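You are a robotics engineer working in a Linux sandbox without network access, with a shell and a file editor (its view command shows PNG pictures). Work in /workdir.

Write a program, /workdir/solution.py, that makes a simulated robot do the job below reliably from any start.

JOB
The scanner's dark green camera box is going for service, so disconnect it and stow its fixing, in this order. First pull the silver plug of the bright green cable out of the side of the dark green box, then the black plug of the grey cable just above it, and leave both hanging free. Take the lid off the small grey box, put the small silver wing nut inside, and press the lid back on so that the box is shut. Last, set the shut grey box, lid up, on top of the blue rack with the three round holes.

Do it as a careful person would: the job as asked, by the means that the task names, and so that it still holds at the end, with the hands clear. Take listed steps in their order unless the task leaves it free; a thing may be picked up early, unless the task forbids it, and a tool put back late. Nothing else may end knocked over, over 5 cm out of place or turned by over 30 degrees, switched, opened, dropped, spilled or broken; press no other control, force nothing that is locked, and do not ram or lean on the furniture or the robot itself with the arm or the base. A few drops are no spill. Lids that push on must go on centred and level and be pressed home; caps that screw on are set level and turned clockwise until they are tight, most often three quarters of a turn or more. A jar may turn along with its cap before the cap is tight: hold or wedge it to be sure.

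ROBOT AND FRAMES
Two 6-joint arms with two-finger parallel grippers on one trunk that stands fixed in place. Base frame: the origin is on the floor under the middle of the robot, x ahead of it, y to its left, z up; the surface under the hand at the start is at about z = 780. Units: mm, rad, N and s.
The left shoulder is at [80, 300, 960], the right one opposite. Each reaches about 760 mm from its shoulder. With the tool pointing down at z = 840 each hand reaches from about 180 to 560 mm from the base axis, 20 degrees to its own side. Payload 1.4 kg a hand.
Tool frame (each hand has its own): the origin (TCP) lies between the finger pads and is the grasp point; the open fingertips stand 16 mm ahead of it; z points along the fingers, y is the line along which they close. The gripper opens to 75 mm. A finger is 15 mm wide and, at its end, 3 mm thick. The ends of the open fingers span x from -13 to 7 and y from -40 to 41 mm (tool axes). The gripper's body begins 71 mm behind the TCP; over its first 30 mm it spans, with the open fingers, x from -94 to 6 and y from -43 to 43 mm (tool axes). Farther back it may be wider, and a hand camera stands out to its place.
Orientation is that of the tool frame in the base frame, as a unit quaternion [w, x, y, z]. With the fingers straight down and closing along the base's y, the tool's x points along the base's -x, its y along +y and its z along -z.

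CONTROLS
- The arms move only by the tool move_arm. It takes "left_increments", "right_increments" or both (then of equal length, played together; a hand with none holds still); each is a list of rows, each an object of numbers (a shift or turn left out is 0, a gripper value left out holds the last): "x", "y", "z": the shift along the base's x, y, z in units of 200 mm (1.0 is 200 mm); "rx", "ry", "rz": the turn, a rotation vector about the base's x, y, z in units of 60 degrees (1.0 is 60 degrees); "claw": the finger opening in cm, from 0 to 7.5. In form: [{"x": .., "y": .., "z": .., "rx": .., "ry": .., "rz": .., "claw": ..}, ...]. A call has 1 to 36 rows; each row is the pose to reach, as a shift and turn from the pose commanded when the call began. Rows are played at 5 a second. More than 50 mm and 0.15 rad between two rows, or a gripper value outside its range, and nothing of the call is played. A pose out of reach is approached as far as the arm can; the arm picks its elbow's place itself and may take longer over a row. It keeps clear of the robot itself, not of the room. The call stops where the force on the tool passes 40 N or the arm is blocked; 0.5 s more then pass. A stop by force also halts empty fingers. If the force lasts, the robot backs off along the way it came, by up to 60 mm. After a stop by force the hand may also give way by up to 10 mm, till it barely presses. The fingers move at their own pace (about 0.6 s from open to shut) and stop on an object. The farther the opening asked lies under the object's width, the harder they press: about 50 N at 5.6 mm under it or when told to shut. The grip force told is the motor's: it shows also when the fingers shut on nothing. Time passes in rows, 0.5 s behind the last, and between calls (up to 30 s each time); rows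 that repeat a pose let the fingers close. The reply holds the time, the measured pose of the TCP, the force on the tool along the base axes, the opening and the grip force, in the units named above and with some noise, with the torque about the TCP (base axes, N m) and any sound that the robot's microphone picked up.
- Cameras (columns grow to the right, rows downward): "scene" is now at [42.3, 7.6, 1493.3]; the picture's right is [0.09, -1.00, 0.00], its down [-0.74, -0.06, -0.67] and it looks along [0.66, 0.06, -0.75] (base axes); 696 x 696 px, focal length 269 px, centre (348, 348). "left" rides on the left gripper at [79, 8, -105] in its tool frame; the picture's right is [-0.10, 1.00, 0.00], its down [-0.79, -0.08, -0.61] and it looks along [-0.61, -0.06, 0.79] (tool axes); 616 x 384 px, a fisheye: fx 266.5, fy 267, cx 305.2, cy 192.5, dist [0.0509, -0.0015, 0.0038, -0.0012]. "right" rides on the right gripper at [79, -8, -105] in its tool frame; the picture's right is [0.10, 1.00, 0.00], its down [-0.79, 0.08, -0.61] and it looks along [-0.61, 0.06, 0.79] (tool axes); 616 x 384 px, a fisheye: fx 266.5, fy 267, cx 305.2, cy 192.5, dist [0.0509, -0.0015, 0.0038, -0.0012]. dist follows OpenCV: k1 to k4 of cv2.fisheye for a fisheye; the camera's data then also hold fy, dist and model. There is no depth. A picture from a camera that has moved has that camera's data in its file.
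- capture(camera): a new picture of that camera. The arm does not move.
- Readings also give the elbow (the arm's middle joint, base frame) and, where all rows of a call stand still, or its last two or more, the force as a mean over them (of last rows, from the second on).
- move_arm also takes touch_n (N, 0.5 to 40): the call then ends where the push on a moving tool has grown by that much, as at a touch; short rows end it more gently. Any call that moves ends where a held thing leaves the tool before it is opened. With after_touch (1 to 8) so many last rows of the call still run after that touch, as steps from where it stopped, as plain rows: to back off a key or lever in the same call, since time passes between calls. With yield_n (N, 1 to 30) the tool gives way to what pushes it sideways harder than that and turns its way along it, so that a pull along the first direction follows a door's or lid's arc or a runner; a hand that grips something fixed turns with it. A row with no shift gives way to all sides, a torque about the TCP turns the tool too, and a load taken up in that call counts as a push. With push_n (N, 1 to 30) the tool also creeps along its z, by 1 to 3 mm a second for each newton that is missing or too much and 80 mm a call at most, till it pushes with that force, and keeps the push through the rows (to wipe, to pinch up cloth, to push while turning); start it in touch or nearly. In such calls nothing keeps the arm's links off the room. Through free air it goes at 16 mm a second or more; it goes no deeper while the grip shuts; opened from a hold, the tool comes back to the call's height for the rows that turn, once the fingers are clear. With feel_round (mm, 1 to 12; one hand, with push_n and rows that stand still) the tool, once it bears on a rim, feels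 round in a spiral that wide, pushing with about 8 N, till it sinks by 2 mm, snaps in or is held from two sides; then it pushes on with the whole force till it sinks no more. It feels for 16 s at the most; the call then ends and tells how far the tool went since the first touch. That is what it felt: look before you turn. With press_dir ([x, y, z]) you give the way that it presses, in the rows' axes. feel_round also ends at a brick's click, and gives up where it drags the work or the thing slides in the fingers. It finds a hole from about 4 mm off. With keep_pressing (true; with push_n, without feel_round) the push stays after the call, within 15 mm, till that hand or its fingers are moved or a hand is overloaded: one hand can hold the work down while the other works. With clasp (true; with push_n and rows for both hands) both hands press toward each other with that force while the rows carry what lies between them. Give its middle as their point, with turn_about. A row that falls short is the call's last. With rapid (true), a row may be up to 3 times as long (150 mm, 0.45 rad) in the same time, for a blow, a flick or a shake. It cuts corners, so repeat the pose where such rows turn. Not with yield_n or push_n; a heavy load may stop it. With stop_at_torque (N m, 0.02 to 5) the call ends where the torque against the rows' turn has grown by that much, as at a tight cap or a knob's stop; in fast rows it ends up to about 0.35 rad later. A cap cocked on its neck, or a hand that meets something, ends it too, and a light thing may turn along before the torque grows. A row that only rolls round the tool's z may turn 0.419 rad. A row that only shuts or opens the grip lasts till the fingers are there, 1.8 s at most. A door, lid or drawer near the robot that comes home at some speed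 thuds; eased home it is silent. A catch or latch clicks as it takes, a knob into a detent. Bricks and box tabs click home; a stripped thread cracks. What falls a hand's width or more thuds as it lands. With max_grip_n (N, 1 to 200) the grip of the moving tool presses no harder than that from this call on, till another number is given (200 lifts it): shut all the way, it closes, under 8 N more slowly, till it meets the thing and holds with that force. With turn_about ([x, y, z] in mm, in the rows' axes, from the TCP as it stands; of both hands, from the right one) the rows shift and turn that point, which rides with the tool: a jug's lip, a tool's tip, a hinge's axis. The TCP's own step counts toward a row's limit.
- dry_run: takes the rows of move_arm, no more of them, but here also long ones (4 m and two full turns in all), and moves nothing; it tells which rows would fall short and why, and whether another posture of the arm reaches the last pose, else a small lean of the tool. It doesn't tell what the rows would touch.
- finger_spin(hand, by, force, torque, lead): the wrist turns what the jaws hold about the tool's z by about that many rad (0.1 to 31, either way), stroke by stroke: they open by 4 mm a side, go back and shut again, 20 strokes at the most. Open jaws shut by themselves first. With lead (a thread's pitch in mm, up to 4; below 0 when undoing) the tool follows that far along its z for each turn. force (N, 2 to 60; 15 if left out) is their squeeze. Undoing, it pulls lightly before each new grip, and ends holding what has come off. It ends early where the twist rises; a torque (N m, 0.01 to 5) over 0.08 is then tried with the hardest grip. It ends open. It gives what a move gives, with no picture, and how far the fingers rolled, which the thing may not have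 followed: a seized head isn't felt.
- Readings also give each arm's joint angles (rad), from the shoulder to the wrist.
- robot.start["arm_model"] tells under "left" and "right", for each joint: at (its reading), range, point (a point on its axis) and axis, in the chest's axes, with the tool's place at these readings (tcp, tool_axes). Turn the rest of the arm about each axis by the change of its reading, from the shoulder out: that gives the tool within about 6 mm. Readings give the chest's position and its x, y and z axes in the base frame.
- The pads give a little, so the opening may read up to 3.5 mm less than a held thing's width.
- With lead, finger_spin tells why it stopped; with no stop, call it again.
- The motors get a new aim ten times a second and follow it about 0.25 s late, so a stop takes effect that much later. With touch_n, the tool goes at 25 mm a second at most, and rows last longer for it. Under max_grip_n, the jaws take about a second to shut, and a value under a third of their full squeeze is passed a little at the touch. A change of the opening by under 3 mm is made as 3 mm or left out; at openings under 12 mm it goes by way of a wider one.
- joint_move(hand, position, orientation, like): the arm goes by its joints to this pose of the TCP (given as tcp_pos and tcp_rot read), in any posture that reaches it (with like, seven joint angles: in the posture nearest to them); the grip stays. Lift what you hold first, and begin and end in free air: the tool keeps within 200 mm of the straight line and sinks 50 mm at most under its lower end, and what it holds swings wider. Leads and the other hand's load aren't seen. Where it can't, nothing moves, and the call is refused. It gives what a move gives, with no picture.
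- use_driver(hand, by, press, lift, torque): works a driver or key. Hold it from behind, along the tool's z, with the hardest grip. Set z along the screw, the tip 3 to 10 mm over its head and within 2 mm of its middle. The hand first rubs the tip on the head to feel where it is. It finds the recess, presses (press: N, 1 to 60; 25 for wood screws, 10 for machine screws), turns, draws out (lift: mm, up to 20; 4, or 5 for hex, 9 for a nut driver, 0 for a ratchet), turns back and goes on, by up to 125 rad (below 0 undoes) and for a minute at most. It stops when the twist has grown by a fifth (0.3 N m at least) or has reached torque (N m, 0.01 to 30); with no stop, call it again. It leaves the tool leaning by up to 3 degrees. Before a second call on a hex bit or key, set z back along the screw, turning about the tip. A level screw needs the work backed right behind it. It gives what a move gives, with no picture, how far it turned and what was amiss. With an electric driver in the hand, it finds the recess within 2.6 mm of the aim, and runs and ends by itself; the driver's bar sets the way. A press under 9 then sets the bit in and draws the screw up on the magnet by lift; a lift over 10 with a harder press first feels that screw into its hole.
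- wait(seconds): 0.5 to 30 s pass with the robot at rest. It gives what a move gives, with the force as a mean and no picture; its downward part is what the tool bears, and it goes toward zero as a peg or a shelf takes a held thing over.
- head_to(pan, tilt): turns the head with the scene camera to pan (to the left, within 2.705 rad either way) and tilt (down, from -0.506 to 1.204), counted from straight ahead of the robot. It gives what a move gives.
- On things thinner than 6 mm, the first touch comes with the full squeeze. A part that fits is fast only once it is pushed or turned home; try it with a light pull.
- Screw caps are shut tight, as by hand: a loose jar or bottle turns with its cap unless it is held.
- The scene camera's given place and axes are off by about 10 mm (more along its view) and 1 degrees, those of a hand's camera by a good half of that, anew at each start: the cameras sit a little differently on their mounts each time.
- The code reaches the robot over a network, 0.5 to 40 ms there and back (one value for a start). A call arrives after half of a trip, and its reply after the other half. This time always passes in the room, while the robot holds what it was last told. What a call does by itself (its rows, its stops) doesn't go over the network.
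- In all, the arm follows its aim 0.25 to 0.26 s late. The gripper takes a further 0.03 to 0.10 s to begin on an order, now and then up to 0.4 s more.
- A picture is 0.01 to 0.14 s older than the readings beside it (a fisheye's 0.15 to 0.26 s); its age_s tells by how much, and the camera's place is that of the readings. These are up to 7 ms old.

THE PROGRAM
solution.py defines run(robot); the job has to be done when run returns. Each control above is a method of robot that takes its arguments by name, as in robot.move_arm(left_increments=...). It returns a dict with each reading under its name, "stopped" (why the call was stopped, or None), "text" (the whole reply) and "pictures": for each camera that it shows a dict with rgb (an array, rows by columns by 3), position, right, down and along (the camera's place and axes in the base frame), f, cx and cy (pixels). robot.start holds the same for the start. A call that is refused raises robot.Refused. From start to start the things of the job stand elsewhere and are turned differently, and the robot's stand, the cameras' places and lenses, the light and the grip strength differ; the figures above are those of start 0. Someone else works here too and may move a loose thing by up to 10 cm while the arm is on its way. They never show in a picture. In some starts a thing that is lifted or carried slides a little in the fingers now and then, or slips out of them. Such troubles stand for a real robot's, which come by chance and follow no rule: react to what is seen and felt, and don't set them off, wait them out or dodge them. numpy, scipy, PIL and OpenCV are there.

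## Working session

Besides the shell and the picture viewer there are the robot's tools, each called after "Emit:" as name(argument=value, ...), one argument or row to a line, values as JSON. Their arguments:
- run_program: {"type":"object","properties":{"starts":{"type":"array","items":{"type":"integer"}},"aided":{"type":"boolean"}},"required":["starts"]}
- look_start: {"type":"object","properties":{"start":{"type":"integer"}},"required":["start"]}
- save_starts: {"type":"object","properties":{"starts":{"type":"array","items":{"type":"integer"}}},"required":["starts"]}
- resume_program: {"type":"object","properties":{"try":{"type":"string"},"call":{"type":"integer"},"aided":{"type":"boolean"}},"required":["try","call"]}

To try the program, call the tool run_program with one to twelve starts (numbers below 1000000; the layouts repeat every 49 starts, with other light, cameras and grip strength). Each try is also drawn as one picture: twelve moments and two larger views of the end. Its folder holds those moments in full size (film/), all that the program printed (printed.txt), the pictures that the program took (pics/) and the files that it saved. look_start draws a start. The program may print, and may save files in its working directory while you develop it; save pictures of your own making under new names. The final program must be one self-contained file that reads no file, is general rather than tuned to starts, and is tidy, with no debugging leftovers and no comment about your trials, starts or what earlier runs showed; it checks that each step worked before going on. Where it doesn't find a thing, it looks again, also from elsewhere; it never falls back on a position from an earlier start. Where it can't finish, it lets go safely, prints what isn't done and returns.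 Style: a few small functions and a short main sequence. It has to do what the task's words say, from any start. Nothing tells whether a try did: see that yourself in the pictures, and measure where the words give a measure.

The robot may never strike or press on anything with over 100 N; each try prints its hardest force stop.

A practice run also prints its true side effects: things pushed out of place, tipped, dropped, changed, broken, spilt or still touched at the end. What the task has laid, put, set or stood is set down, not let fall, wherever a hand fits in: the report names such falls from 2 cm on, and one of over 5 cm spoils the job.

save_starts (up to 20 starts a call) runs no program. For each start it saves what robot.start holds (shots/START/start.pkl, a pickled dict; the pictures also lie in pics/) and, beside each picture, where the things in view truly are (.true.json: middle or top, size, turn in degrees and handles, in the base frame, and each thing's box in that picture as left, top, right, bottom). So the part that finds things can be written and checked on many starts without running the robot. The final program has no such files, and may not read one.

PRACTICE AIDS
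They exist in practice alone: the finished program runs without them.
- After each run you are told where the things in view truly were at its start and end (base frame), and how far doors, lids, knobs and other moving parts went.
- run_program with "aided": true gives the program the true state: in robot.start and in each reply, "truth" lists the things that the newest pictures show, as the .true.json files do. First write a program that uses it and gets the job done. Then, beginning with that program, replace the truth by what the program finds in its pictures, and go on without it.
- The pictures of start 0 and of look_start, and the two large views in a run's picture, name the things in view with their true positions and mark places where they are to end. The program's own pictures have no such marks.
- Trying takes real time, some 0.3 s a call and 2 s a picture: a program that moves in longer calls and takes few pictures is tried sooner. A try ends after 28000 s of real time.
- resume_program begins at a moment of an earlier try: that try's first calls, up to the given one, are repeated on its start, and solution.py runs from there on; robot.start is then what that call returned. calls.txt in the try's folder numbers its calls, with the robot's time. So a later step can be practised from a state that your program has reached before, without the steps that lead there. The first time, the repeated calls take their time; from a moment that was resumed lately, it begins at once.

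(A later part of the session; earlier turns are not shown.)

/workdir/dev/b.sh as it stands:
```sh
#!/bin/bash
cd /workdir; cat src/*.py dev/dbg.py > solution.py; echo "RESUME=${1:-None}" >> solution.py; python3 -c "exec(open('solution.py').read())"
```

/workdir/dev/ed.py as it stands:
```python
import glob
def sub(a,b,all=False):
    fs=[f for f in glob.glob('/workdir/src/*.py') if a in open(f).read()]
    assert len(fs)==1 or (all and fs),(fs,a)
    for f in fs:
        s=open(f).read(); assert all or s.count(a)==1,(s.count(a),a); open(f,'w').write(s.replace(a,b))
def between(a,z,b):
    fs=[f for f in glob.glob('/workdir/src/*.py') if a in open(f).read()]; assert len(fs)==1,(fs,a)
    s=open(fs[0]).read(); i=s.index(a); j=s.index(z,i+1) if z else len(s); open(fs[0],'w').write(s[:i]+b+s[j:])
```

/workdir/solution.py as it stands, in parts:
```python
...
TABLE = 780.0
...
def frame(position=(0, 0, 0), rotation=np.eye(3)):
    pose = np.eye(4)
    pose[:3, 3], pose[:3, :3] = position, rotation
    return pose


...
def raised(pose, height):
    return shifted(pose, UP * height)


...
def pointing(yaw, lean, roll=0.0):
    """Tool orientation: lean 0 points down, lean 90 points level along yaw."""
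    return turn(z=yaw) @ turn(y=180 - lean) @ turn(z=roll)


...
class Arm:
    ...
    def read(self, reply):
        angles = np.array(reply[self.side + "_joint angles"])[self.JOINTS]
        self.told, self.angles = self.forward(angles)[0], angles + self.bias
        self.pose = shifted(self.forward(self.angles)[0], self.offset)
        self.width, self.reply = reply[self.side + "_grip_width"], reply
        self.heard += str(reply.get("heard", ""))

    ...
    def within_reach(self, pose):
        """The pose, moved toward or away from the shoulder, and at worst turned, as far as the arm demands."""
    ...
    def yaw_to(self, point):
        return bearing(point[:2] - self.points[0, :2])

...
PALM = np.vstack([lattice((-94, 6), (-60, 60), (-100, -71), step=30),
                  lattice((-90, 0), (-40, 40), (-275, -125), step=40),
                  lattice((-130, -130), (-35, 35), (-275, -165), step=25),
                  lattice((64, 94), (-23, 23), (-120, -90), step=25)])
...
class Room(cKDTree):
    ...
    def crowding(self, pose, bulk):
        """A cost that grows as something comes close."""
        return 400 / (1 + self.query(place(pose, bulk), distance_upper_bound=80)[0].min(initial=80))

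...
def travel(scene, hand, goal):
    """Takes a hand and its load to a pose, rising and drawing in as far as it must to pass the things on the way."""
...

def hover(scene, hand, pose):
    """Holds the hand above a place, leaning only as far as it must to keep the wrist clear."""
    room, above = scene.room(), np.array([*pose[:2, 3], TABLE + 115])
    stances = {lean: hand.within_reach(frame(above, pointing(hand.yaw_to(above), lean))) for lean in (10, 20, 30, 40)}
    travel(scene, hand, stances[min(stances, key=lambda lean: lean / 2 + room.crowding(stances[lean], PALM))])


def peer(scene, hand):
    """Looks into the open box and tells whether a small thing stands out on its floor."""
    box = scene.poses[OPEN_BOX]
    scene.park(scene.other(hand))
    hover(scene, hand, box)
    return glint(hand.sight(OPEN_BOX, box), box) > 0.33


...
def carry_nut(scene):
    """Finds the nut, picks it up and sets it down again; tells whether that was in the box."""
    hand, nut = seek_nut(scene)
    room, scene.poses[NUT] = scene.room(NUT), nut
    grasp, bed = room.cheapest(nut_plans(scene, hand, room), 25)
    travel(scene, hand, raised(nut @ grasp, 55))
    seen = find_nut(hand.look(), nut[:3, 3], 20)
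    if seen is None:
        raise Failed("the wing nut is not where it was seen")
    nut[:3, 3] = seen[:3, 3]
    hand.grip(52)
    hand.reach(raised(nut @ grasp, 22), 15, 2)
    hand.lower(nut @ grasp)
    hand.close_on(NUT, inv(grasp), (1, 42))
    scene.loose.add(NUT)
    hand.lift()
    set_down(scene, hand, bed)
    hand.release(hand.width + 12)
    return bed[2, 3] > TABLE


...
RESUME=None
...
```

```bash
cd /workdir && python - <<'E'
exec(open('dev/ed.py').read())
between('def hover(','def peer(','''def hover(scene, hand, pose):
    """Holds the hand above a place, leaning only as far as it must to come near it and to keep the wrist clear."""
    room, above = scene.room(), np.array([*pose[:2, 3], TABLE + 115])

    def costed(lean):
        stance = hand.within_reach(frame(above, pointing(hand.yaw_to(above), lean)))
        return lean / 2 + room.crowding(stance, PALM) + max(norm(stance[:3, 3] - above) - 50, 0) / 3, stance

    travel(scene, hand, min(map(costed, (10, 20, 30, 40)), key=lambda choice: choice[0])[1])


''')
sub('''    travel(scene, hand, raised(nut @ grasp, 55))
''','''    travel(scene, hand, raised(nut @ grasp, max(55, 103 - (grasp @ hand.camera)[2, 3])))   # to see into the bore
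''')
E
awk 'length>120' src/*.py; dev/b.sh && echo "FAR={-178:660,-261:665,-197:655,-278:650,-280:665,-244:635,-291:665,-304:660}" >> solution.py
```

```text
(no output)
```

Emit:
run_program(
  starts=[253,196,198,5,214,257,261,86],
  aided=true,
)

```text
start 253: the program ran to its end; ended at 410 s after 313 calls; force stops 0; side effects: none; picture: runs/085_start253/film.png
truly, at the start (base frame, mm): data plug middle [650.0, 176.0, 1226.0], turned -120.0 degrees; trigger plug middle [659.0, 181.0, 1268.0], turned -120.0 degrees; parts box middle [460.0, -247.0, 802.0], turned -90.0 degrees; wing nut middle [594.0, -49.0, 790.0], turned -77.0 degrees; blue component rack middle [714.0, -304.0, 830.0], turned -58.0 degrees; parts box lid middle [460.0, -247.0, 835.0], turned -90.0 degrees; parts box lid middle [460.0, 203.0, 835.0], turned -90.0 degrees; parts box middle [460.0, 203.0, 802.0], turned -90.0 degrees; matting spray can middle [655.0, 565.0, 848.0], turned -90.0 degrees; spray can button middle [655.0, 565.0, 927.0], slid to -0.0 (shut 0.0, open 4.0); black scanner lead middle [762.0, 397.0, 937.0]; black link cable middle [707.0, 339.0, 1161.0]; gauge block middle [420.0, 720.0, 794.0], turned -85.0 degrees; green data cable middle [654.0, 241.0, 1241.0]
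truly, at the end (base frame, mm): data plug middle [650.0, 176.0, 1226.0], turned -120.0 degrees; trigger plug middle [659.0, 181.0, 1268.0], turned -120.0 degrees; parts box middle [435.0, -213.0, 802.0], turned -49.0 degrees; wing nut middle [425.0, -198.0, 794.0], turned -49.0 degrees; blue component rack middle [714.0, -304.0, 830.0], turned -58.0 degrees; parts box lid middle [433.0, -7.0, 790.0], turned -79.0 degrees; gauge block middle [420.0, 720.0, 794.0], turned -85.0 degrees; parts box lid middle [460.0, 203.0, 835.0], turned -90.0 degrees; parts box middle [460.0, 203.0, 802.0], turned -90.0 degrees; gauge block middle [420.0, 785.0, 791.0], turned -89.0 degrees; gauge block tray middle [420.0, 785.0, 784.0], turned -90.0 degrees
truly, parts that move: spray can button slides from 0 (shut) to 4 (open) mm: -0 at the start, -0 to -0 on the way, -0 at the end; camera box data socket slides from 0 (shut) to 0 (open) mm: -0 at the start, -0 to -0 on the way, -0 at the end; camera box trigger socket slides from 0 (shut) to 0 (open) mm: 0 at the start, 0 to 0 on the way, 0 at the end
Could not put the wing nut in the box: the wing nut is not where it was seen
The job is done.

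start 196: the program ran to its end; ended at 567 s after 234 calls; force stops 0; side effects: none; picture: runs/085_start196/film.png
truly, at the start (base frame, mm): data plug middle [650.0, 276.0, 1226.0], turned -120.0 degrees; trigger plug middle [659.0, 281.0, 1268.0], turned -120.0 degrees; parts box middle [460.0, -152.0, 802.0], turned -90.0 degrees; wing nut middle [542.0, -19.0, 790.0], turned 50.0 degrees; blue component rack middle [733.0, -178.0, 830.0], turned 160.0 degrees; parts box lid middle [460.0, 298.0, 835.0], turned -90.0 degrees; parts box middle [460.0, 298.0, 802.0], turned -90.0 degrees; parts box lid middle [460.0, -152.0, 835.0], turned -90.0 degrees; black scanner lead middle [762.0, 497.0, 937.0]; black link cable middle [707.0, 439.0, 1161.0]; green data cable middle [654.0, 341.0, 1241.0]; camera box data socket middle [679.0, 259.0, 1226.0], slid to -0.0 (shut 0.0, open 0.0)
truly, at the end (base frame, mm): data plug middle [650.0, 276.0, 1226.0], turned -120.0 degrees; trigger plug middle [659.0, 281.0, 1268.0], turned -120.0 degrees; parts box middle [437.0, -75.0, 802.0], turned -56.0 degrees; wing nut middle [721.0, -291.0, 790.0], turned 0.0 degrees; blue component rack middle [733.0, -178.0, 830.0], turned 160.0 degrees
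truly, parts that move: camera box data socket slides from 0 (shut) to 0 (open) mm: -0 at the start, -0 to -0 on the way, -0 at the end; camera box trigger socket slides from 0 (shut) to 0 (open) mm: 0 at the start, 0 to 0 on the way, 0 at the end
Could not put the wing nut in the box: the wing nut is not to be seen
Could not put the wing nut in the box: the wing nut is not to be seen
Could not put the wing nut in the box: the wing nut is not to be seen
Could not put the wing nut in the box: the wing nut is not to be seen
Could not put the wing nut in the box: the wing nut is not to be seen
Not done: put the wing nut in the box

start 198: the program ran to its end; ended at 284 s after 196 calls; force stops 0; side effects: none; picture: runs/085_start198/film.png
truly, at the start (base frame, mm): data plug middle [650.0, 226.0, 1226.0], turned -120.0 degrees; trigger plug middle [659.0, 231.0, 1268.0], turned -120.0 degrees; parts box middle [460.0, -205.0, 802.0], turned -90.0 degrees; wing nut middle [472.0, -71.0, 790.0], turned 54.0 degrees; blue component rack middle [780.0, -261.0, 830.0], turned -153.0 degrees; parts box lid middle [460.0, 245.0, 835.0], turned -90.0 degrees; parts box middle [460.0, 245.0, 802.0], turned -90.0 degrees; parts box lid middle [460.0, -205.0, 835.0], turned -90.0 degrees; black scanner lead middle [762.0, 447.0, 937.0]; spray can button middle [655.0, 615.0, 927.0], slid to -0.0 (shut 0.0, open 4.0); matting spray can middle [655.0, 615.0, 848.0], turned -90.0 degrees; black link cable middle [707.0, 389.0, 1161.0]; green data cable middle [654.0, 291.0, 1241.0]
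truly, at the end (base frame, mm): data plug middle [650.0, 226.0, 1226.0], turned -120.0 degrees; trigger plug middle [659.0, 231.0, 1268.0], turned -120.0 degrees; parts box middle [440.0, -226.0, 802.0], turned -53.0 degrees; wing nut middle [438.0, -226.0, 794.0], turned -156.0 degrees; blue component rack middle [780.0, -261.0, 830.0], turned -153.0 degrees; parts box lid middle [436.0, 79.0, 790.0], turned -18.0 degrees; gauge block middle [420.0, 770.0, 794.0], turned -85.0 degrees
truly, parts that move: spray can button slides from 0 (shut) to 4 (open) mm: -0 at the start, -0 to -0 on the way, -0 at the end; camera box data socket slides from 0 (shut) to 0 (open) mm: -0 at the start, -0 to -0 on the way, -0 at the end; camera box trigger socket slides from 0 (shut) to 0 (open) mm: 0 at the start, 0 to 0 on the way, 0 at the end
The job is done.

start 5: the program ran to its end; ended at 326 s after 233 calls; force stops 0; side effects: none; picture: runs/085_start5/film.png
truly, at the start (base frame, mm): data plug middle [700.0, 276.0, 1226.0], turned -120.0 degrees; trigger plug middle [709.0, 281.0, 1268.0], turned -120.0 degrees; parts box middle [550.0, 0.0, 802.0], turned -90.0 degrees; blue component rack middle [831.0, -197.0, 830.0], turned 125.0 degrees; parts box lid middle [550.0, 450.0, 835.0], turned -90.0 degrees; parts box middle [550.0, 450.0, 802.0], turned -90.0 degrees; parts box lid middle [550.0, 0.0, 835.0], turned -90.0 degrees
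truly, at the end (base frame, mm): data plug middle [700.0, 276.0, 1226.0], turned -120.0 degrees; trigger plug middle [709.0, 281.0, 1268.0], turned -120.0 degrees; parts box middle [483.0, -221.0, 802.0], turned -48.0 degrees; wing nut middle [484.0, -222.0, 794.0], turned -138.0 degrees; blue component rack middle [831.0, -197.0, 830.0], turned 125.0 degrees; parts box lid middle [682.0, -272.0, 790.0], turned -56.0 degrees
truly, parts that move: camera box data socket slides from 0 (shut) to 0 (open) mm: -0 at the start, -0 to -0 on the way, -0 at the end; camera box trigger socket slides from 0 (shut) to 0 (open) mm: 0 at the start, 0 to 0 on the way, 0 at the end
The job is done.

start 214: the program ran to its end; ended at 305 s after 214 calls; force stops 0; side effects: none; picture: runs/085_start214/film.png
truly, at the start (base frame, mm): data plug middle [650.0, 276.0, 1226.0], turned -120.0 degrees; trigger plug middle [659.0, 281.0, 1268.0], turned -120.0 degrees; parts box middle [460.0, -137.0, 802.0], turned -90.0 degrees; wing nut middle [479.0, -23.0, 790.0], turned -46.0 degrees; blue component rack middle [759.0, -278.0, 830.0], turned -23.0 degrees; parts box lid middle [460.0, 313.0, 835.0], turned -90.0 degrees; parts box middle [460.0, 313.0, 802.0], turned -90.0 degrees; parts box lid middle [460.0, -137.0, 835.0], turned -90.0 degrees; black scanner lead middle [762.0, 497.0, 937.0]; black link cable middle [707.0, 439.0, 1161.0]; green data cable middle [654.0, 341.0, 1241.0]; camera box data socket middle [679.0, 259.0, 1226.0], slid to -0.0 (shut 0.0, open 0.0)
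truly, at the end (base frame, mm): data plug middle [650.0, 276.0, 1226.0], turned -120.0 degrees; trigger plug middle [659.0, 281.0, 1268.0], turned -120.0 degrees; parts box middle [443.0, -169.0, 802.0], turned -50.0 degrees; wing nut middle [439.0, -172.0, 794.0], turned 23.0 degrees; blue component rack middle [759.0, -278.0, 830.0], turned -23.0 degrees; parts box lid middle [433.0, 90.0, 790.0], turned -11.0 degrees
truly, parts that move: camera box data socket slides from 0 (shut) to 0 (open) mm: -0 at the start, -0 to -0 on the way, -0 at the end; camera box trigger socket slides from 0 (shut) to 0 (open) mm: 0 at the start, 0 to 0 on the way, 0 at the end
The job is done.

start 257: the program ran to its end; ended at 350 s after 251 calls; force stops 0; side effects: none; picture: runs/085_start257/film.png
truly, at the start (base frame, mm): data plug middle [650.0, 226.0, 1226.0], turned -120.0 degrees; trigger plug middle [659.0, 231.0, 1268.0], turned -120.0 degrees; parts box middle [460.0, -164.0, 802.0], turned -90.0 degrees; wing nut middle [504.0, -88.0, 790.0], turned 180.0 degrees; blue component rack middle [777.0, -280.0, 830.0], turned -70.0 degrees; parts box lid middle [460.0, 286.0, 835.0], turned -90.0 degrees; parts box middle [460.0, 286.0, 802.0], turned -90.0 degrees; parts box lid middle [460.0, -164.0, 835.0], turned -90.0 degrees; black scanner lead middle [762.0, 447.0, 937.0]; spray can button middle [655.0, 615.0, 927.0], slid to -0.0 (shut 0.0, open 4.0); matting spray can middle [655.0, 615.0, 848.0], turned -90.0 degrees; black link cable middle [707.0, 389.0, 1161.0]; green data cable middle [654.0, 291.0, 1241.0]; camera box data socket middle [679.0, 209.0, 1226.0], slid to -0.0 (shut 0.0, open 0.0)
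truly, at the end (base frame, mm): data plug middle [650.0, 226.0, 1226.0], turned -120.0 degrees; trigger plug middle [659.0, 231.0, 1268.0], turned -120.0 degrees; parts box middle [424.0, -228.0, 802.0], turned -58.0 degrees; wing nut middle [419.0, -232.0, 794.0], turned -58.0 degrees; blue component rack middle [777.0, -280.0, 830.0], turned -70.0 degrees; parts box lid middle [423.0, 47.0, 790.0], turned -48.0 degrees
truly, parts that move: spray can button slides from 0 (shut) to 4 (open) mm: -0 at the start, -0 to -0 on the way, -0 at the end; camera box data socket slides from 0 (shut) to 0 (open) mm: -0 at the start, -0 to -0 on the way, -0 at the end; camera box trigger socket slides from 0 (shut) to 0 (open) mm: 0 at the start, 0 to 0 on the way, 0 at the end
Could not put the wing nut in the box: the wing nut is not where it was seen
The job is done.

start 261: the program ran to its end; ended at 352 s after 225 calls; force stops 0; side effects: none; picture: runs/085_start261/film.png
truly, at the start (base frame, mm): data plug middle [650.0, 276.0, 1226.0], turned -120.0 degrees; trigger plug middle [659.0, 281.0, 1268.0], turned -120.0 degrees; parts box middle [460.0, -136.0, 802.0], turned -90.0 degrees; wing nut middle [518.0, -110.0, 790.0], turned 90.0 degrees; blue component rack middle [717.0, -244.0, 830.0], turned 74.0 degrees; parts box lid middle [460.0, 314.0, 835.0], turned -90.0 degrees; parts box middle [460.0, 314.0, 802.0], turned -90.0 degrees; parts box lid middle [460.0, -136.0, 835.0], turned -90.0 degrees; black scanner lead middle [762.0, 497.0, 937.0]; black link cable middle [707.0, 439.0, 1161.0]; green data cable middle [654.0, 341.0, 1241.0]; camera box data socket middle [679.0, 259.0, 1226.0], slid to -0.0 (shut 0.0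, open 0.0)
truly, at the end (base frame, mm): data plug middle [650.0, 276.0, 1226.0], turned -120.0 degrees; trigger plug middle [659.0, 281.0, 1268.0], turned -120.0 degrees; parts box middle [443.0, 69.0, 802.0], turned -137.0 degrees; wing nut middle [444.0, 71.0, 794.0], turned -31.0 degrees; blue component rack middle [717.0, -244.0, 830.0], turned 74.0 degrees; parts box lid middle [460.0, 314.0, 835.0], turned -90.0 degrees; parts box middle [460.0, 314.0, 802.0], turned -90.0 degrees; camera box data socket middle [679.0, 259.0, 1226.0], slid to -0.0 (shut 0.0, open 0.0)
truly, parts that move: camera box data socket slides from 0 (shut) to 0 (open) mm: -0 at the start, -0 to -0 on the way, -0 at the end; camera box trigger socket slides from 0 (shut) to 0 (open) mm: 0 at the start, 0 to 0 on the way, 0 at the end; spray can button slides from 0 (shut) to 4 (open) mm: -0 at the start, -0 to -0 on the way, -0 at the end
The job is done.

start 86: the program ran to its end; ended at 281 s after 214 calls; force stops 0; side effects: none; picture: runs/085_start86/film.png
truly, at the start (base frame, mm): data plug middle [650.0, 176.0, 1226.0], turned -120.0 degrees; trigger plug middle [659.0, 181.0, 1268.0], turned -120.0 degrees; parts box middle [460.0, -254.0, 802.0], turned -90.0 degrees; wing nut middle [539.0, -169.0, 790.0], turned 90.0 degrees; blue component rack middle [732.0, -291.0, 830.0], turned 7.0 degrees; parts box lid middle [460.0, -254.0, 835.0], turned -90.0 degrees; parts box lid middle [460.0, 196.0, 835.0], turned -90.0 degrees; parts box middle [460.0, 196.0, 802.0], turned -90.0 degrees; matting spray can middle [655.0, 565.0, 848.0], turned -90.0 degrees; spray can button middle [655.0, 565.0, 927.0], slid to -0.0 (shut 0.0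, open 4.0); black scanner lead middle [762.0, 397.0, 937.0]; black link cable middle [707.0, 339.0, 1161.0]; gauge block middle [420.0, 720.0, 794.0], turned -85.0 degrees; green data cable middle [654.0, 241.0, 1241.0]
truly, at the end (base frame, mm): data plug middle [650.0, 176.0, 1226.0], turned -120.0 degrees; trigger plug middle [659.0, 181.0, 1268.0], turned -120.0 degrees; parts box middle [427.0, -87.0, 802.0], turned -44.0 degrees; wing nut middle [425.0, -92.0, 794.0], turned 46.0 degrees; blue component rack middle [732.0, -291.0, 830.0], turned 7.0 degrees; parts box lid middle [422.0, -302.0, 790.0], turned -91.0 degrees; parts box lid middle [460.0, 196.0, 835.0], turned -90.0 degrees; parts box middle [460.0, 196.0, 802.0], turned -90.0 degrees; gauge block middle [420.0, 720.0, 794.0], turned -85.0 degrees; gauge block middle [420.0, 785.0, 791.0], turned -89.0 degrees; gauge block tray middle [420.0, 785.0, 784.0], turned -90.0 degrees
truly, parts that move: spray can button slides from 0 (shut) to 4 (open) mm: -0 at the start, -0 to -0 on the way, -0 at the end; camera box data socket slides from 0 (shut) to 0 (open) mm: -0 at the start, -0 to -0 on the way, -0 at the end; camera box trigger socket slides from 0 (shut) to 0 (open) mm: 0 at the start, 0 to 0 on the way, 0 at the end
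The job is done.
```

```bash
cd /workdir && for s in 253 196 257 198 5 214 261 86; do echo -n "== $s: "; sed -n '/STEP exile/,$p' runs/085_start$s/log.txt | grep "STEP [ep]\| nut s=\|close_on\|TRUE.*nut\|FAILED\|note" | sed -E 's/ +/ /g; s/^\[([0-9]+) [0-9]+s\]/\1/; s/ nut s=([0-9.-]+).*/:\1/; s/.*close_on.* w /w/; s/.*TRUE.*nut (\[[^]]*\]).*/\1/; s/.*FAILED.*/F/; s/.*STEP (...).*/\1/' | tr '\n' ' ' | cut -c1-420; echo; done; grep -n "STEP put" -A14 runs/085_start196/log.txt | sed -E 's/ +/ /g' | cut -c1-140 | head -40
```

```text
== 253: exi 81:1.00 88:1.07 w36.0  put [653, -10, 790] 130:0.49 135:0.63 w11.5  [581, -9, 790] 184:0.94 [596, 87, 790] 189:0.02 F put 226:0.47 233:0.67 w2.0  [596, -15, 790] 272:0.93 277:0.92 w2.0  [425, -198, 794] 

== 196: exi 90:0.79 96:1.13 w1.9  put [721, -291, 790] w2.2  F put F put F put F put F 

== 257: exi 82:0.87 87:0.73 w11.3  put [658, -36, 790] 131:0.65 136:0.88 w2.1  [411, -79, 790] 175:0.84 [465, -144, 790] 180:0.02 F put 213:0.70 218:0.93 w11.5  [419, -232, 794] 

== 198: exi 78:0.56 83:0.71 w36.5  put [684, -68, 790] 118:0.76 125:0.94 w35.8  [434, -51, 790] 162:0.58 167:0.64 w12.5  [438, -226, 794] 

== 5: exi [631, 70, 790] 91:0.63 96:0.76 w1.9  put [693, 54, 790] 142:0.21 150:0.49 w11.3  [485, -4, 790] 196:0.81 201:0.69 w11.5  [484, -222, 794] 

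== 214: exi 84:0.91 89:0.84 w12.9  put [651, -12, 790] 130:0.96 135:1.03 w11.4  [428, -7, 790] 177:0.99 184:0.94 w12.6  [439, -172, 794] 

== 261: exi 87:0.80 94:1.12 w11.4  put [646, -9, 790] 137:0.82 143:0.18 w11.4  [429, -82, 790] 184:0.47 190:0.65 w12.9  [444, 71, 794] 

== 86: exi 83:0.78 88:0.87 w36.4  put [688, -93, 790] 124:0.79 132:0.84 w36.0  [415, 51, 790] 174:0.90 179:1.60 w11.6  [425, -92, 794] 

58:[113 163s] STEP put the wing nut in the box
59-[119 171s] TRUE nut [721, -291, 790] 0.0 0
60-[119 171s] fit locate rack q=0.83 [ 0.3 -0.1 -2.3] [-0.6 0.4 -0. ] at [ 716. -183. 824.] 160
61-[119 171s] fit locate lid q=1.00 [ 0. -0.1 -1.2] [-0.2 0.9 0. ] at [423. 74. 779.] -43
62-[119 171s] fit locate openbox q=0.88 [-0. 0. -1.9] [ 0.3 -0.2 0. ] at [ 427. -255. 823.] -56
63-[119 171s] take_in -> True 
64-[122 174s] fit locate rack q=0.82 [-1.3 2.3 -1.9] [-0.5 0.6 0.1] at [ 715. -181. 824.] 160
65-[122 174s] fit locate lid q=1.00 [-0. 2.2 -1.3] [-0.2 1. -0.1] at [423. 76. 779.] -43
66-[122 174s] fit locate openbox q=0.85 [-0.4 2.7 -1.9] [ 0.4 -0.2 0. ] at [ 426. -252. 823.] -56
67-[122 174s] take_in -> True 
68-[128 184s] fit locate rack q=0.56 [-57.9 34.5 -1. ] [ 0.4 -0.7 1.1] at [ 657. -147. 825.] 161
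69-[128 184s] fit locate rack q=0.43 [-22. 27.1 -0.7] [ 0.5 -0.2 27.1] at [ 540. -105. 825.] 161
70-[128 184s] fit locate rack q=0.31 [-22.7 26.7 -0.5] [ 0.3 -0.5 10.1] at [ 540. -106. 825.] -126
71-[128 184s] fit locate lid q=0.53 [-20.2 0.9 -0.1] [-0.2 0.3 -2.6] at [402. 77. 780.] -46
72-[128 184s] fit locate lid q=0.53 [ 2.7 0.2 -0. ] [-0.1 0.1 -0.1] at [405. 80. 780.] 135
--
119:[161 269s] STEP put the wing nut in the box
120-[164 271s] TRUE box [437, -75, 802] -56.0 0
121-[164 271s] fit locate rack q=0.84 [-11.5 -4.3 -2. ] [-0.6 0.5 0.4] at [ 716. -183. 824.] 160
122-[164 271s] fit locate lid q=1.00 [ -5.3 -10.7 -1.2] [-0. 0.9 -0.2] at [423. 74. 779.] -43
123-[164 271s] fit locate openbox q=0.82 [-0.3 -4.2 -1.6] [-0.4 0.2 -0.3] at [425. -79. 823.] -57
124-[164 271s] take_in -> True 
125-[167 274s] fit locate rack q=0.81 [-0.6 2. -2. ] [-0.6 0.5 -0. ] at [ 716. -181. 824.] 160
126-[167 274s] fit locate lid q=1.00 [-0.1 2.4 -1.3] [-0.2 1. 0.1] at [423. 76. 779.] -43
127-[167 274s] fit locate openbox q=0.81 [-0. 2.4 -2. ] [-0.2 0.2 0.1] at [425. -77. 823.] -56
128-[167 274s] take_in -> True 
129-[173 284s] fit locate rack q=0.57 [-57. 34.9 -0.9] [ 0.4 -0.6 1. ] at [ 659. -146. 825.] 161
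130-[173 284s] fit locate rack q=0.41 [-29.3 31.9 -0.5] [ 0.5 -0.5 27.5] at [ 541. -104. 826.] 161
131-[173 284s] fit locate rack q=0.29 [-30.1 29.7 -0.3] [ 0.4 -0.7 9.8] at [ 540. -106. 826.] -127
132-[173 284s] fit locate lid q=0.53 [-19.6 1.9 -0.1] [-0.2 0.3 -2.8] at [403. 78. 780.] -46
133-[173 284s] fit locate lid q=0.52 [-0.6 -2.5 0.1] [-0.3 0.3 -0.4] at [403. 78. 780.] 134
--
185:[179 315s] STEP put the wing nut in the box
186-[182 346s] fit locate rack q=0.83 [-14.7 -32.9 -2. ] [-0.5 0.2 -1.4] at [ 716. -183. 824.] 160
187-[182 346s] fit locate lid q=1.00 [-0.7 -0.1 -1.1] [-0.2 0.9 0.1] at [423. 74. 779.] 137
188-[182 346s] fit locate openbox q=0.36 [22.1 4.6 0.2] [ 0.1 -0. 0. ] at [421. 74. 825.] 137
189-[182 346s] fit locate openbox q=0.31 [10.2 17.4 0. ] [ 0.1 -0. 0. ] at [409. 87. 825.] -133
190-[182 346s] fit locate openbox q=0.79 [ 6.7 0.8 -1.5] [-0.4 0.2 -0.6] at [425. -79. 823.] 123
191-[182 346s] fit locate openbox q=0.51 [30. -3.2 0.2] [ 0.1 -0.2 -0.3] at [448. -83. 825.] -146
192-[182 346s] fit locate openbox q=0.41 [20.3 -4.3 0.2] [-0.4 -0.2 7.1] at [652. 639. 825.] 52
```

```bash
cd /workdir && cp -r src dev/src_v10 && cat src/*.py > solution.py && cp solution.py dev/solution_v10_clean.py && python3 -c "import solution" && awk 'length>120' solution.py | wc -l; grep -c "RESUME\|truth\|imwrite\|pickle" solution.py; diff dev/solution_v9_clean.py solution.py | wc -l
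```

```text
0
0
48
```

Emit:
run_program(
  starts=[316,317,319,320,322,323,325,326,328,330,332,302],
)

```text
start 316: the program ran to its end; ended at 344 s after 257 calls; force stops 0; side effects: none; picture: runs/086_start316/film.png
truly, at the start (base frame, mm): data plug middle [600.0, 226.0, 1226.0], turned -120.0 degrees; trigger plug middle [609.0, 231.0, 1268.0], turned -120.0 degrees; parts box middle [348.0, -50.0, 802.0], turned -90.0 degrees; wing nut middle [436.0, 153.0, 790.0], turned -160.0 degrees; blue component rack middle [667.0, -91.0, 830.0], turned 147.0 degrees; parts box lid middle [348.0, 400.0, 835.0], turned -90.0 degrees; parts box middle [348.0, 400.0, 802.0], turned -90.0 degrees; parts box lid middle [348.0, -50.0, 835.0], turned -90.0 degrees; black scanner lead middle [712.0, 447.0, 937.0]; spray can button middle [605.0, 615.0, 927.0], slid to -0.0 (shut 0.0, open 4.0); matting spray can middle [605.0, 615.0, 848.0], turned -90.0 degrees; black link cable middle [657.0, 389.0, 1161.0]; green data cable middle [604.0, 291.0, 1241.0]; camera box data socket middle [629.0, 209.0, 1226.0], slid to -0.0 (shut 0.0, open 0.0); grey trigger cable middle [604.0, 282.0, 1270.0]
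truly, at the end (base frame, mm): data plug middle [603.0, 245.0, 1178.0], turned -128.0 degrees; trigger plug middle [606.0, 251.0, 1233.0], turned -124.0 degrees; parts box middle [614.0, -60.0, 848.0], turned -72.0 degrees; wing nut middle [615.0, -64.0, 840.0], turned 107.0 degrees; blue component rack middle [667.0, -91.0, 830.0], turned 147.0 degrees; parts box lid middle [348.0, 400.0, 835.0], turned -90.0 degrees; parts box middle [348.0, 400.0, 802.0], turned -90.0 degrees; gauge block middle [370.0, 770.0, 794.0], turned -85.0 degrees; gauge block middle [370.0, 835.0, 791.0], turned -89.0 degrees; gauge block tray middle [370.0, 835.0, 784.0], turned -90.0 degrees
truly, parts that move: spray can button slides from 0 (shut) to 4 (open) mm: -0 at the start, -0 to -0 on the way, -0 at the end; camera box data socket slides from 0 (shut) to 0 (open) mm: -0 at the start, -0 to -0 on the way, 0 at the end; camera box trigger socket slides from 0 (shut) to 0 (open) mm: 0 at the start, 0 to 0 on the way, 0 at the end
The job is done.

start 317: the program ran to its end; ended at 349 s after 268 calls; force stops 0; side effects: none; picture: runs/086_start317/film.png
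truly, at the start (base frame, mm): data plug middle [600.0, 226.0, 1226.0], turned -120.0 degrees; trigger plug middle [609.0, 231.0, 1268.0], turned -120.0 degrees; parts box middle [495.0, -50.0, 802.0], turned -90.0 degrees; wing nut middle [425.0, 24.0, 790.0], turned -55.0 degrees; blue component rack middle [708.0, -67.0, 830.0], turned 107.0 degrees; parts box lid middle [495.0, 400.0, 835.0], turned -90.0 degrees; parts box middle [495.0, 400.0, 802.0], turned -90.0 degrees; parts box lid middle [495.0, -50.0, 835.0], turned -90.0 degrees; black scanner lead middle [712.0, 447.0, 937.0]; matting spray can middle [605.0, 615.0, 848.0], turned -90.0 degrees; spray can button middle [605.0, 615.0, 927.0], slid to -0.0 (shut 0.0, open 4.0); black link cable middle [657.0, 389.0, 1161.0]; green data cable middle [604.0, 291.0, 1241.0]; camera box data socket middle [629.0, 209.0, 1226.0], slid to -0.0 (shut 0.0, open 0.0); grey trigger cable middle [604.0, 282.0, 1270.0]
truly, at the end (base frame, mm): data plug middle [603.0, 245.0, 1178.0], turned -128.0 degrees; trigger plug middle [606.0, 251.0, 1231.0], turned -125.0 degrees; parts box middle [717.0, -128.0, 848.0], turned -74.0 degrees; blue component rack middle [708.0, -67.0, 830.0], turned 107.0 degrees; gauge block middle [370.0, 770.0, 794.0], turned -85.0 degrees; gauge block tray middle [370.0, 835.0, 784.0], turned -90.0 degrees
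truly, parts that move: spray can button slides from 0 (shut) to 4 (open) mm: -0 at the start, -0 to -0 on the way, -0 at the end; camera box data socket slides from 0 (shut) to 0 (open) mm: -0 at the start, -0 to -0 on the way, 0 at the end; camera box trigger socket slides from 0 (shut) to 0 (open) mm: 0 at the start, 0 to 0 on the way, 0 at the end; turning ring rack turns from 0 (shut) to 180 (open) degrees: -0 at the start, -0 to -0 on the way, -0 at the end
The job is done.

start 319: the program ran to its end; ended at 362 s after 276 calls; force stops 0; side effects: none; picture: runs/086_start319/film.png
truly, at the start (base frame, mm): data plug middle [700.0, 226.0, 1226.0], turned -120.0 degrees; trigger plug middle [709.0, 231.0, 1268.0], turned -120.0 degrees; parts box middle [476.0, -50.0, 802.0], turned -90.0 degrees; wing nut middle [472.0, 77.0, 790.0], turned 3.0 degrees; blue component rack middle [689.0, -47.0, 830.0], turned 113.0 degrees; parts box lid middle [476.0, 400.0, 835.0], turned -90.0 degrees; parts box middle [476.0, 400.0, 802.0], turned -90.0 degrees; parts box lid middle [476.0, -50.0, 835.0], turned -90.0 degrees; black scanner lead middle [812.0, 447.0, 937.0]; spray can button middle [705.0, 615.0, 927.0], slid to -0.0 (shut 0.0, open 4.0); matting spray can middle [705.0, 615.0, 848.0], turned -90.0 degrees
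truly, at the end (base frame, mm): data plug middle [702.0, 245.0, 1178.0], turned -129.0 degrees; trigger plug middle [706.0, 252.0, 1224.0], turned -132.0 degrees; parts box middle [667.0, 8.0, 848.0], turned -55.0 degrees; wing nut middle [669.0, 7.0, 840.0], turned -56.0 degrees; blue component rack middle [689.0, -47.0, 830.0], turned 113.0 degrees
truly, parts that move: spray can button slides from 0 (shut) to 4 (open) mm: -0 at the start, -0 to -0 on the way, -0 at the end; camera box data socket slides from 0 (shut) to 0 (open) mm: -0 at the start, -0 to -0 on the way, 0 at the end; camera box trigger socket slides from 0 (shut) to 0 (open) mm: 0 at the start, 0 to 0 on the way, 0 at the end
The job is done.

start 320: the program ran to its end; ended at 409 s after 297 calls; force stops 0; side effects: none; picture: runs/086_start320/film.png
truly, at the start (base frame, mm): data plug middle [650.0, 226.0, 1226.0], turned -120.0 degrees; trigger plug middle [659.0, 231.0, 1268.0], turned -120.0 degrees; parts box middle [460.0, 55.0, 802.0], turned -90.0 degrees; wing nut middle [494.0, 146.0, 790.0], turned 166.0 degrees; blue component rack middle [732.0, -121.0, 830.0], turned -67.0 degrees; parts box lid middle [460.0, 505.0, 835.0], turned -90.0 degrees; parts box middle [460.0, 505.0, 802.0], turned -90.0 degrees; parts box lid middle [460.0, 55.0, 835.0], turned -90.0 degrees; black scanner lead middle [762.0, 447.0, 937.0]; spray can button middle [655.0, 615.0, 927.0], slid to -0.0 (shut 0.0, open 4.0); matting spray can middle [655.0, 615.0, 848.0], turned -90.0 degrees; black link cable middle [707.0, 389.0, 1161.0]; green data cable middle [654.0, 291.0, 1241.0]; camera box data socket middle [679.0, 209.0, 1226.0], slid to -0.0 (shut 0.0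, open 0.0)
truly, at the end (base frame, mm): data plug middle [653.0, 245.0, 1178.0], turned -128.0 degrees; trigger plug middle [656.0, 251.0, 1231.0], turned -125.0 degrees; parts box middle [700.0, -68.0, 848.0], turned -66.0 degrees; wing nut middle [706.0, -76.0, 840.0], turned 114.0 degrees; blue component rack middle [732.0, -121.0, 830.0], turned -67.0 degrees; parts box lid middle [460.0, 505.0, 835.0], turned -90.0 degrees; gauge block middle [420.0, 770.0, 794.0], turned -85.0 degrees; parts box middle [460.0, 505.0, 802.0], turned -90.0 degrees
truly, parts that move: spray can button slides from 0 (shut) to 4 (open) mm: -0 at the start, -0 to -0 on the way, -0 at the end; camera box data socket slides from 0 (shut) to 0 (open) mm: -0 at the start, -0 to -0 on the way, -0 at the end; camera box trigger socket slides from 0 (shut) to 0 (open) mm: 0 at the start, 0 to 0 on the way, 0 at the end
Could not put the wing nut in the box: the wing nut is not where it was seen
The job is done.

start 322: the program ran to its end; ended at 368 s after 262 calls; force stops 0; side effects: none; picture: runs/086_start322/film.png
truly, at the start (base frame, mm): data plug middle [650.0, 276.0, 1226.0], turned -120.0 degrees; trigger plug middle [659.0, 281.0, 1268.0], turned -120.0 degrees; parts box middle [488.0, 0.0, 802.0], turned -90.0 degrees; wing nut middle [519.0, 135.0, 790.0], turned -16.0 degrees; blue component rack middle [733.0, -139.0, 830.0], turned -106.0 degrees; parts box lid middle [488.0, 450.0, 835.0], turned -90.0 degrees; parts box middle [488.0, 450.0, 802.0], turned -90.0 degrees; parts box lid middle [488.0, 0.0, 835.0], turned -90.0 degrees; black scanner lead middle [762.0, 497.0, 937.0]; black link cable middle [707.0, 439.0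, 1161.0]; green data cable middle [654.0, 341.0, 1241.0]; camera box data socket middle [679.0, 259.0, 1226.0], slid to -0.0 (shut 0.0, open 0.0)
truly, at the end (base frame, mm): data plug middle [653.0, 295.0, 1178.0], turned -129.0 degrees; trigger plug middle [655.0, 300.0, 1231.0], turned -127.0 degrees; parts box middle [711.0, -198.0, 848.0], turned -78.0 degrees; wing nut middle [712.0, -201.0, 840.0], turned -78.0 degrees; blue component rack middle [733.0, -139.0, 830.0], turned -106.0 degrees
truly, parts that move: camera box data socket slides from 0 (shut) to 0 (open) mm: -0 at the start, -0 to -0 on the way, 0 at the end; camera box trigger socket slides from 0 (shut) to 0 (open) mm: 0 at the start, 0 to 0 on the way, 0 at the end
The job is done.

start 323: the program ran to its end; ended at 348 s after 261 calls; force stops 0; side effects: none; picture: runs/086_start323/film.png
truly, at the start (base frame, mm): data plug middle [335.0, 655.0, 1226.0], turned -75.0 degrees; trigger plug middle [338.0, 665.0, 1268.0], turned -75.0 degrees; parts box middle [419.0, 348.0, 802.0], turned -45.0 degrees; wing nut middle [296.0, 419.0, 790.0], turned -110.0 degrees; blue component rack middle [735.0, 352.0, 830.0], turned 42.0 degrees; parts box lid middle [419.0, 348.0, 835.0], turned -45.0 degrees
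truly, at the end (base frame, mm): data plug middle [323.0, 670.0, 1178.0], turned -84.0 degrees; trigger plug middle [321.0, 678.0, 1231.0], turned -80.0 degrees; parts box middle [696.0, 310.0, 848.0], turned -99.0 degrees; blue component rack middle [735.0, 352.0, 830.0], turned 42.0 degrees; parts box lid middle [100.0, 666.0, 835.0], turned -45.0 degrees; parts box middle [100.0, 666.0, 802.0], turned -45.0 degrees
truly, parts that move: camera box data socket slides from 0 (shut) to 0 (open) mm: -0 at the start, -0 to -0 on the way, 0 at the end; camera box trigger socket slides from 0 (shut) to 0 (open) mm: 0 at the start, 0 to 0 on the way, 0 at the end; spray can button slides from 0 (shut) to 4 (open) mm: -0 at the start, -0 to -0 on the way, -0 at the end
The job is done.

start 325: the program ran to its end; ended at 407 s after 312 calls; force stops 0; side effects: none; picture: runs/086_start325/film.png
truly, at the start (base frame, mm): data plug middle [700.0, 226.0, 1226.0], turned -120.0 degrees; trigger plug middle [709.0, 231.0, 1268.0], turned -120.0 degrees; parts box middle [510.0, 21.0, 802.0], turned -90.0 degrees; wing nut middle [599.0, 234.0, 790.0], turned -140.0 degrees; blue component rack middle [639.0, -178.0, 830.0], turned 172.0 degrees; parts box lid middle [510.0, 471.0, 835.0], turned -90.0 degrees; parts box middle [510.0, 471.0, 802.0], turned -90.0 degrees; parts box lid middle [510.0, 21.0, 835.0], turned -90.0 degrees; black scanner lead middle [812.0, 447.0, 937.0]; matting spray can middle [705.0, 615.0, 848.0], turned -90.0 degrees; spray can button middle [705.0, 615.0, 927.0], slid to -0.0 (shut 0.0, open 4.0)
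truly, at the end (base frame, mm): data plug middle [703.0, 248.0, 1177.0], turned -128.0 degrees; trigger plug middle [703.0, 256.0, 1222.0], turned -137.0 degrees; parts box middle [582.0, -165.0, 848.0], turned -138.0 degrees; blue component rack middle [639.0, -178.0, 830.0], turned 171.0 degrees
truly, parts that move: spray can button slides from 0 (shut) to 4 (open) mm: -0 at the start, -0 to -0 on the way, -0 at the end; camera box data socket slides from 0 (shut) to 0 (open) mm: -0 at the start, -0 to -0 on the way, 0 at the end; camera box trigger socket slides from 0 (shut) to 0 (open) mm: 0 at the start, 0 to 0 on the way, -0 at the end
Could not pull the black plug: the plug did not come out
The job is done.

start 326: the program ran to its end; ended at 369 s after 257 calls; force stops 0; side effects: none; picture: runs/086_start326/film.png
truly, at the start (base frame, mm): data plug middle [650.0, 226.0, 1226.0], turned -120.0 degrees; trigger plug middle [659.0, 231.0, 1268.0], turned -120.0 degrees; parts box middle [403.0, -50.0, 802.0], turned -90.0 degrees; wing nut middle [481.0, 75.0, 790.0], turned -72.0 degrees; blue component rack middle [648.0, -63.0, 830.0], turned -103.0 degrees; parts box lid middle [403.0, 400.0, 835.0], turned -90.0 degrees; parts box middle [403.0, 400.0, 802.0], turned -90.0 degrees; parts box lid middle [403.0, -50.0, 835.0], turned -90.0 degrees; black scanner lead middle [762.0, 447.0, 937.0]; matting spray can middle [655.0, 615.0, 848.0], turned -90.0 degrees; spray can button middle [655.0, 615.0, 927.0], slid to -0.0 (shut 0.0, open 4.0); black link cable middle [707.0, 389.0, 1161.0]; green data cable middle [654.0, 291.0, 1241.0]
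truly, at the end (base frame, mm): data plug middle [653.0, 245.0, 1178.0], turned -128.0 degrees; trigger plug middle [656.0, 252.0, 1232.0], turned -126.0 degrees; parts box middle [635.0, -121.0, 848.0], turned -63.0 degrees; wing nut middle [640.0, -126.0, 840.0], turned -62.0 degrees; blue component rack middle [648.0, -63.0, 830.0], turned -103.0 degrees; parts box lid middle [403.0, 400.0, 835.0], turned -90.0 degrees; parts box middle [403.0, 400.0, 802.0], turned -90.0 degrees; gauge block middle [420.0, 770.0, 794.0], turned -85.0 degrees
truly, parts that move: spray can button slides from 0 (shut) to 4 (open) mm: -0 at the start, -0 to -0 on the way, -0 at the end; camera box data socket slides from 0 (shut) to 0 (open) mm: -0 at the start, -0 to -0 on the way, 0 at the end; camera box trigger socket slides from 0 (shut) to 0 (open) mm: 0 at the start, 0 to 0 on the way, 0 at the end
The job is done.

start 328: the program ran to its end; ended at 399 s after 276 calls; force stops 0; side effects: none; picture: runs/086_start328/film.png
truly, at the start (base frame, mm): data plug middle [600.0, 226.0, 1226.0], turned -120.0 degrees; trigger plug middle [609.0, 231.0, 1268.0], turned -120.0 degrees; parts box middle [410.0, -80.0, 802.0], turned -90.0 degrees; wing nut middle [479.0, 134.0, 790.0], turned 164.0 degrees; blue component rack middle [565.0, -302.0, 830.0], turned 23.0 degrees; parts box lid middle [410.0, 370.0, 835.0], turned -90.0 degrees; parts box middle [410.0, 370.0, 802.0], turned -90.0 degrees; parts box lid middle [410.0, -80.0, 835.0], turned -90.0 degrees; black scanner lead middle [712.0, 447.0, 937.0]; spray can button middle [605.0, 615.0, 927.0], slid to -0.0 (shut 0.0, open 4.0); matting spray can middle [605.0, 615.0, 848.0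], turned -90.0 degrees; black link cable middle [657.0, 389.0, 1161.0]; green data cable middle [604.0, 291.0, 1241.0]; camera box data socket middle [629.0, 209.0, 1226.0], slid to -0.0 (shut 0.0, open 0.0); grey trigger cable middle [604.0, 282.0, 1270.0]
truly, at the end (base frame, mm): data plug middle [603.0, 245.0, 1178.0], turned -128.0 degrees; trigger plug middle [605.0, 249.0, 1234.0], turned -125.0 degrees; parts box middle [511.0, -325.0, 848.0], turned -77.0 degrees; wing nut middle [512.0, -326.0, 840.0], turned 117.0 degrees; blue component rack middle [565.0, -302.0, 830.0], turned 23.0 degrees; gauge block middle [370.0, 770.0, 794.0], turned -85.0 degrees; gauge block middle [370.0, 835.0, 791.0], turned -89.0 degrees; parts box lid middle [410.0, 370.0, 835.0], turned -90.0 degrees; gauge block tray middle [370.0, 835.0, 784.0], turned -90.0 degrees; parts box middle [410.0, 370.0, 802.0], turned -90.0 degrees
truly, parts that move: spray can button slides from 0 (shut) to 4 (open) mm: -0 at the start, -0 to -0 on the way, -0 at the end; camera box data socket slides from 0 (shut) to 0 (open) mm: -0 at the start, -0 to -0 on the way, 0 at the end; camera box trigger socket slides from 0 (shut) to 0 (open) mm: 0 at the start, 0 to 0 on the way, 0 at the end
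Could not put the wing nut in the box: the wing nut is not where it was seen
The job is done.

start 330: the program ran to its end; ended at 383 s after 283 calls; force stops 0; side effects: none; picture: runs/086_start330/film.png
truly, at the start (base frame, mm): data plug middle [650.0, 226.0, 1226.0], turned -120.0 degrees; trigger plug middle [659.0, 231.0, 1268.0], turned -120.0 degrees; parts box middle [460.0, 64.0, 802.0], turned -90.0 degrees; wing nut middle [439.0, 231.0, 790.0], turned -140.0 degrees; blue component rack middle [738.0, -34.0, 830.0], turned 13.0 degrees; parts box lid middle [460.0, 514.0, 835.0], turned -90.0 degrees; parts box middle [460.0, 514.0, 802.0], turned -90.0 degrees; parts box lid middle [460.0, 64.0, 835.0], turned -90.0 degrees; black scanner lead middle [762.0, 447.0, 937.0]; spray can button middle [655.0, 615.0, 927.0], slid to -0.0 (shut 0.0, open 4.0); matting spray can middle [655.0, 615.0, 848.0], turned -90.0 degrees; black link cable middle [707.0, 389.0, 1161.0]; green data cable middle [654.0, 291.0, 1241.0]; camera box data socket middle [679.0, 209.0, 1226.0], slid to -0.0 (shut 0.0, open 0.0)
truly, at the end (base frame, mm): data plug middle [653.0, 245.0, 1178.0], turned -128.0 degrees; trigger plug middle [656.0, 250.0, 1230.0], turned -127.0 degrees; parts box middle [678.0, -38.0, 848.0], turned -126.0 degrees; blue component rack middle [738.0, -34.0, 830.0], turned 13.0 degrees; parts box lid middle [460.0, 514.0, 835.0], turned -90.0 degrees; gauge block middle [420.0, 770.0, 794.0], turned -85.0 degrees; parts box middle [460.0, 514.0, 802.0], turned -90.0 degrees
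truly, parts that move: spray can button slides from 0 (shut) to 4 (open) mm: -0 at the start, -0 to -0 on the way, -0 at the end; camera box data socket slides from 0 (shut) to 0 (open) mm: -0 at the start, -0 to -0 on the way, 0 at the end; camera box trigger socket slides from 0 (shut) to 0 (open) mm: 0 at the start, 0 to 0 on the way, 0 at the end; calibrate key slides from 0 (shut) to 3 (open) mm: -0 at the start, -0 to -0 on the way, -0 at the end
The job is done.

start 332: the program ran to its end; ended at 374 s after 266 calls; force stops 0; side effects: none; picture: runs/086_start332/film.png
truly, at the start (base frame, mm): data plug middle [700.0, 226.0, 1226.0], turned -120.0 degrees; trigger plug middle [709.0, 231.0, 1268.0], turned -120.0 degrees; parts box middle [510.0, 37.0, 802.0], turned -90.0 degrees; wing nut middle [540.0, 237.0, 790.0], turned -37.0 degrees; blue component rack middle [727.0, -186.0, 830.0], turned -76.0 degrees; parts box lid middle [510.0, 487.0, 835.0], turned -90.0 degrees; parts box middle [510.0, 487.0, 802.0], turned -90.0 degrees; parts box lid middle [510.0, 37.0, 835.0], turned -90.0 degrees; spray can button middle [705.0, 615.0, 927.0], slid to -0.0 (shut 0.0, open 4.0); matting spray can middle [705.0, 615.0, 848.0], turned -90.0 degrees; black scanner lead middle [812.0, 447.0, 937.0]
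truly, at the end (base frame, mm): data plug middle [703.0, 245.0, 1178.0], turned -128.0 degrees; trigger plug middle [707.0, 253.0, 1228.0], turned -126.0 degrees; parts box middle [707.0, -128.0, 848.0], turned -167.0 degrees; blue component rack middle [727.0, -186.0, 830.0], turned -76.0 degrees
truly, parts that move: spray can button slides from 0 (shut) to 4 (open) mm: -0 at the start, -0 to -0 on the way, -0 at the end; camera box data socket slides from 0 (shut) to 0 (open) mm: -0 at the start, -0 to -0 on the way, 0 at the end; camera box trigger socket slides from 0 (shut) to 0 (open) mm: 0 at the start, 0 to 0 on the way, 0 at the end
The job is done.

start 302: the program ran to its end; ended at 381 s after 263 calls; force stops 0; side effects: none; picture: runs/086_start302/film.png
truly, at the start (base frame, mm): data plug middle [650.0, 176.0, 1226.0], turned -120.0 degrees; trigger plug middle [659.0, 181.0, 1268.0], turned -120.0 degrees; parts box middle [460.0, -247.0, 802.0], turned -90.0 degrees; wing nut middle [594.0, -49.0, 790.0], turned -77.0 degrees; blue component rack middle [714.0, -304.0, 830.0], turned -58.0 degrees; parts box lid middle [460.0, -247.0, 835.0], turned -90.0 degrees; parts box lid middle [460.0, 203.0, 835.0], turned -90.0 degrees; parts box middle [460.0, 203.0, 802.0], turned -90.0 degrees; matting spray can middle [655.0, 565.0, 848.0], turned -90.0 degrees; spray can button middle [655.0, 565.0, 927.0], slid to -0.0 (shut 0.0, open 4.0); black scanner lead middle [762.0, 397.0, 937.0]; black link cable middle [707.0, 339.0, 1161.0]; gauge block middle [420.0, 720.0, 794.0], turned -85.0 degrees; green data cable middle [654.0, 241.0, 1241.0]
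truly, at the end (base frame, mm): data plug middle [653.0, 195.0, 1178.0], turned -129.0 degrees; trigger plug middle [655.0, 198.0, 1233.0], turned -125.0 degrees; parts box middle [684.0, -253.0, 848.0], turned -87.0 degrees; blue component rack middle [714.0, -304.0, 830.0], turned -58.0 degrees; gauge block middle [420.0, 720.0, 794.0], turned -85.0 degrees; gauge block middle [420.0, 785.0, 791.0], turned -89.0 degrees; gauge block tray middle [420.0, 785.0, 784.0], turned -90.0 degrees
truly, parts that move: spray can button slides from 0 (shut) to 4 (open) mm: -0 at the start, -0 to -0 on the way, -0 at the end; camera box data socket slides from 0 (shut) to 0 (open) mm: -0 at the start, -0 to -0 on the way, 0 at the end; camera box trigger socket slides from 0 (shut) to 0 (open) mm: 0 at the start, 0 to 0 on the way, 0 at the end
The job is done.
```

```bash
cd /workdir && python dev/verify.py $(for s in 316 317 319 320 322 323 325 326 328 330 332 302; do echo 086_start$s; done); ls runs/086_start325/pics/*.png | xargs -n1 basename | head -11 | tr '\n' ' '; python - <<'E'
import glob, numpy as np, cv2
from PIL import Image
fs=[f for f in sorted(glob.glob('runs/086_start325/pics/*.png')) if '/000_' not in f]
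g=lambda f:(255*(np.array(Image.open(f).convert('RGB'))/255)**.6).astype(np.uint8)
Image.fromarray(np.hstack([g(fs[3])[:,108:508],g(fs[5])[:,108:508],cv2.resize(g(fs[6])[90:250,190:350],(384,384),interpolation=cv2.INTER_CUBIC)])).save('dev/retry2.png')
E
```

```text
000_left.png 000_right.png 000_scene.png 007_left.png 013_left.png 029_left.png 034_left.png 070_left.png 076_left.png 096_scene.png 104_left.png xargs: basename: terminated by signal 13
```

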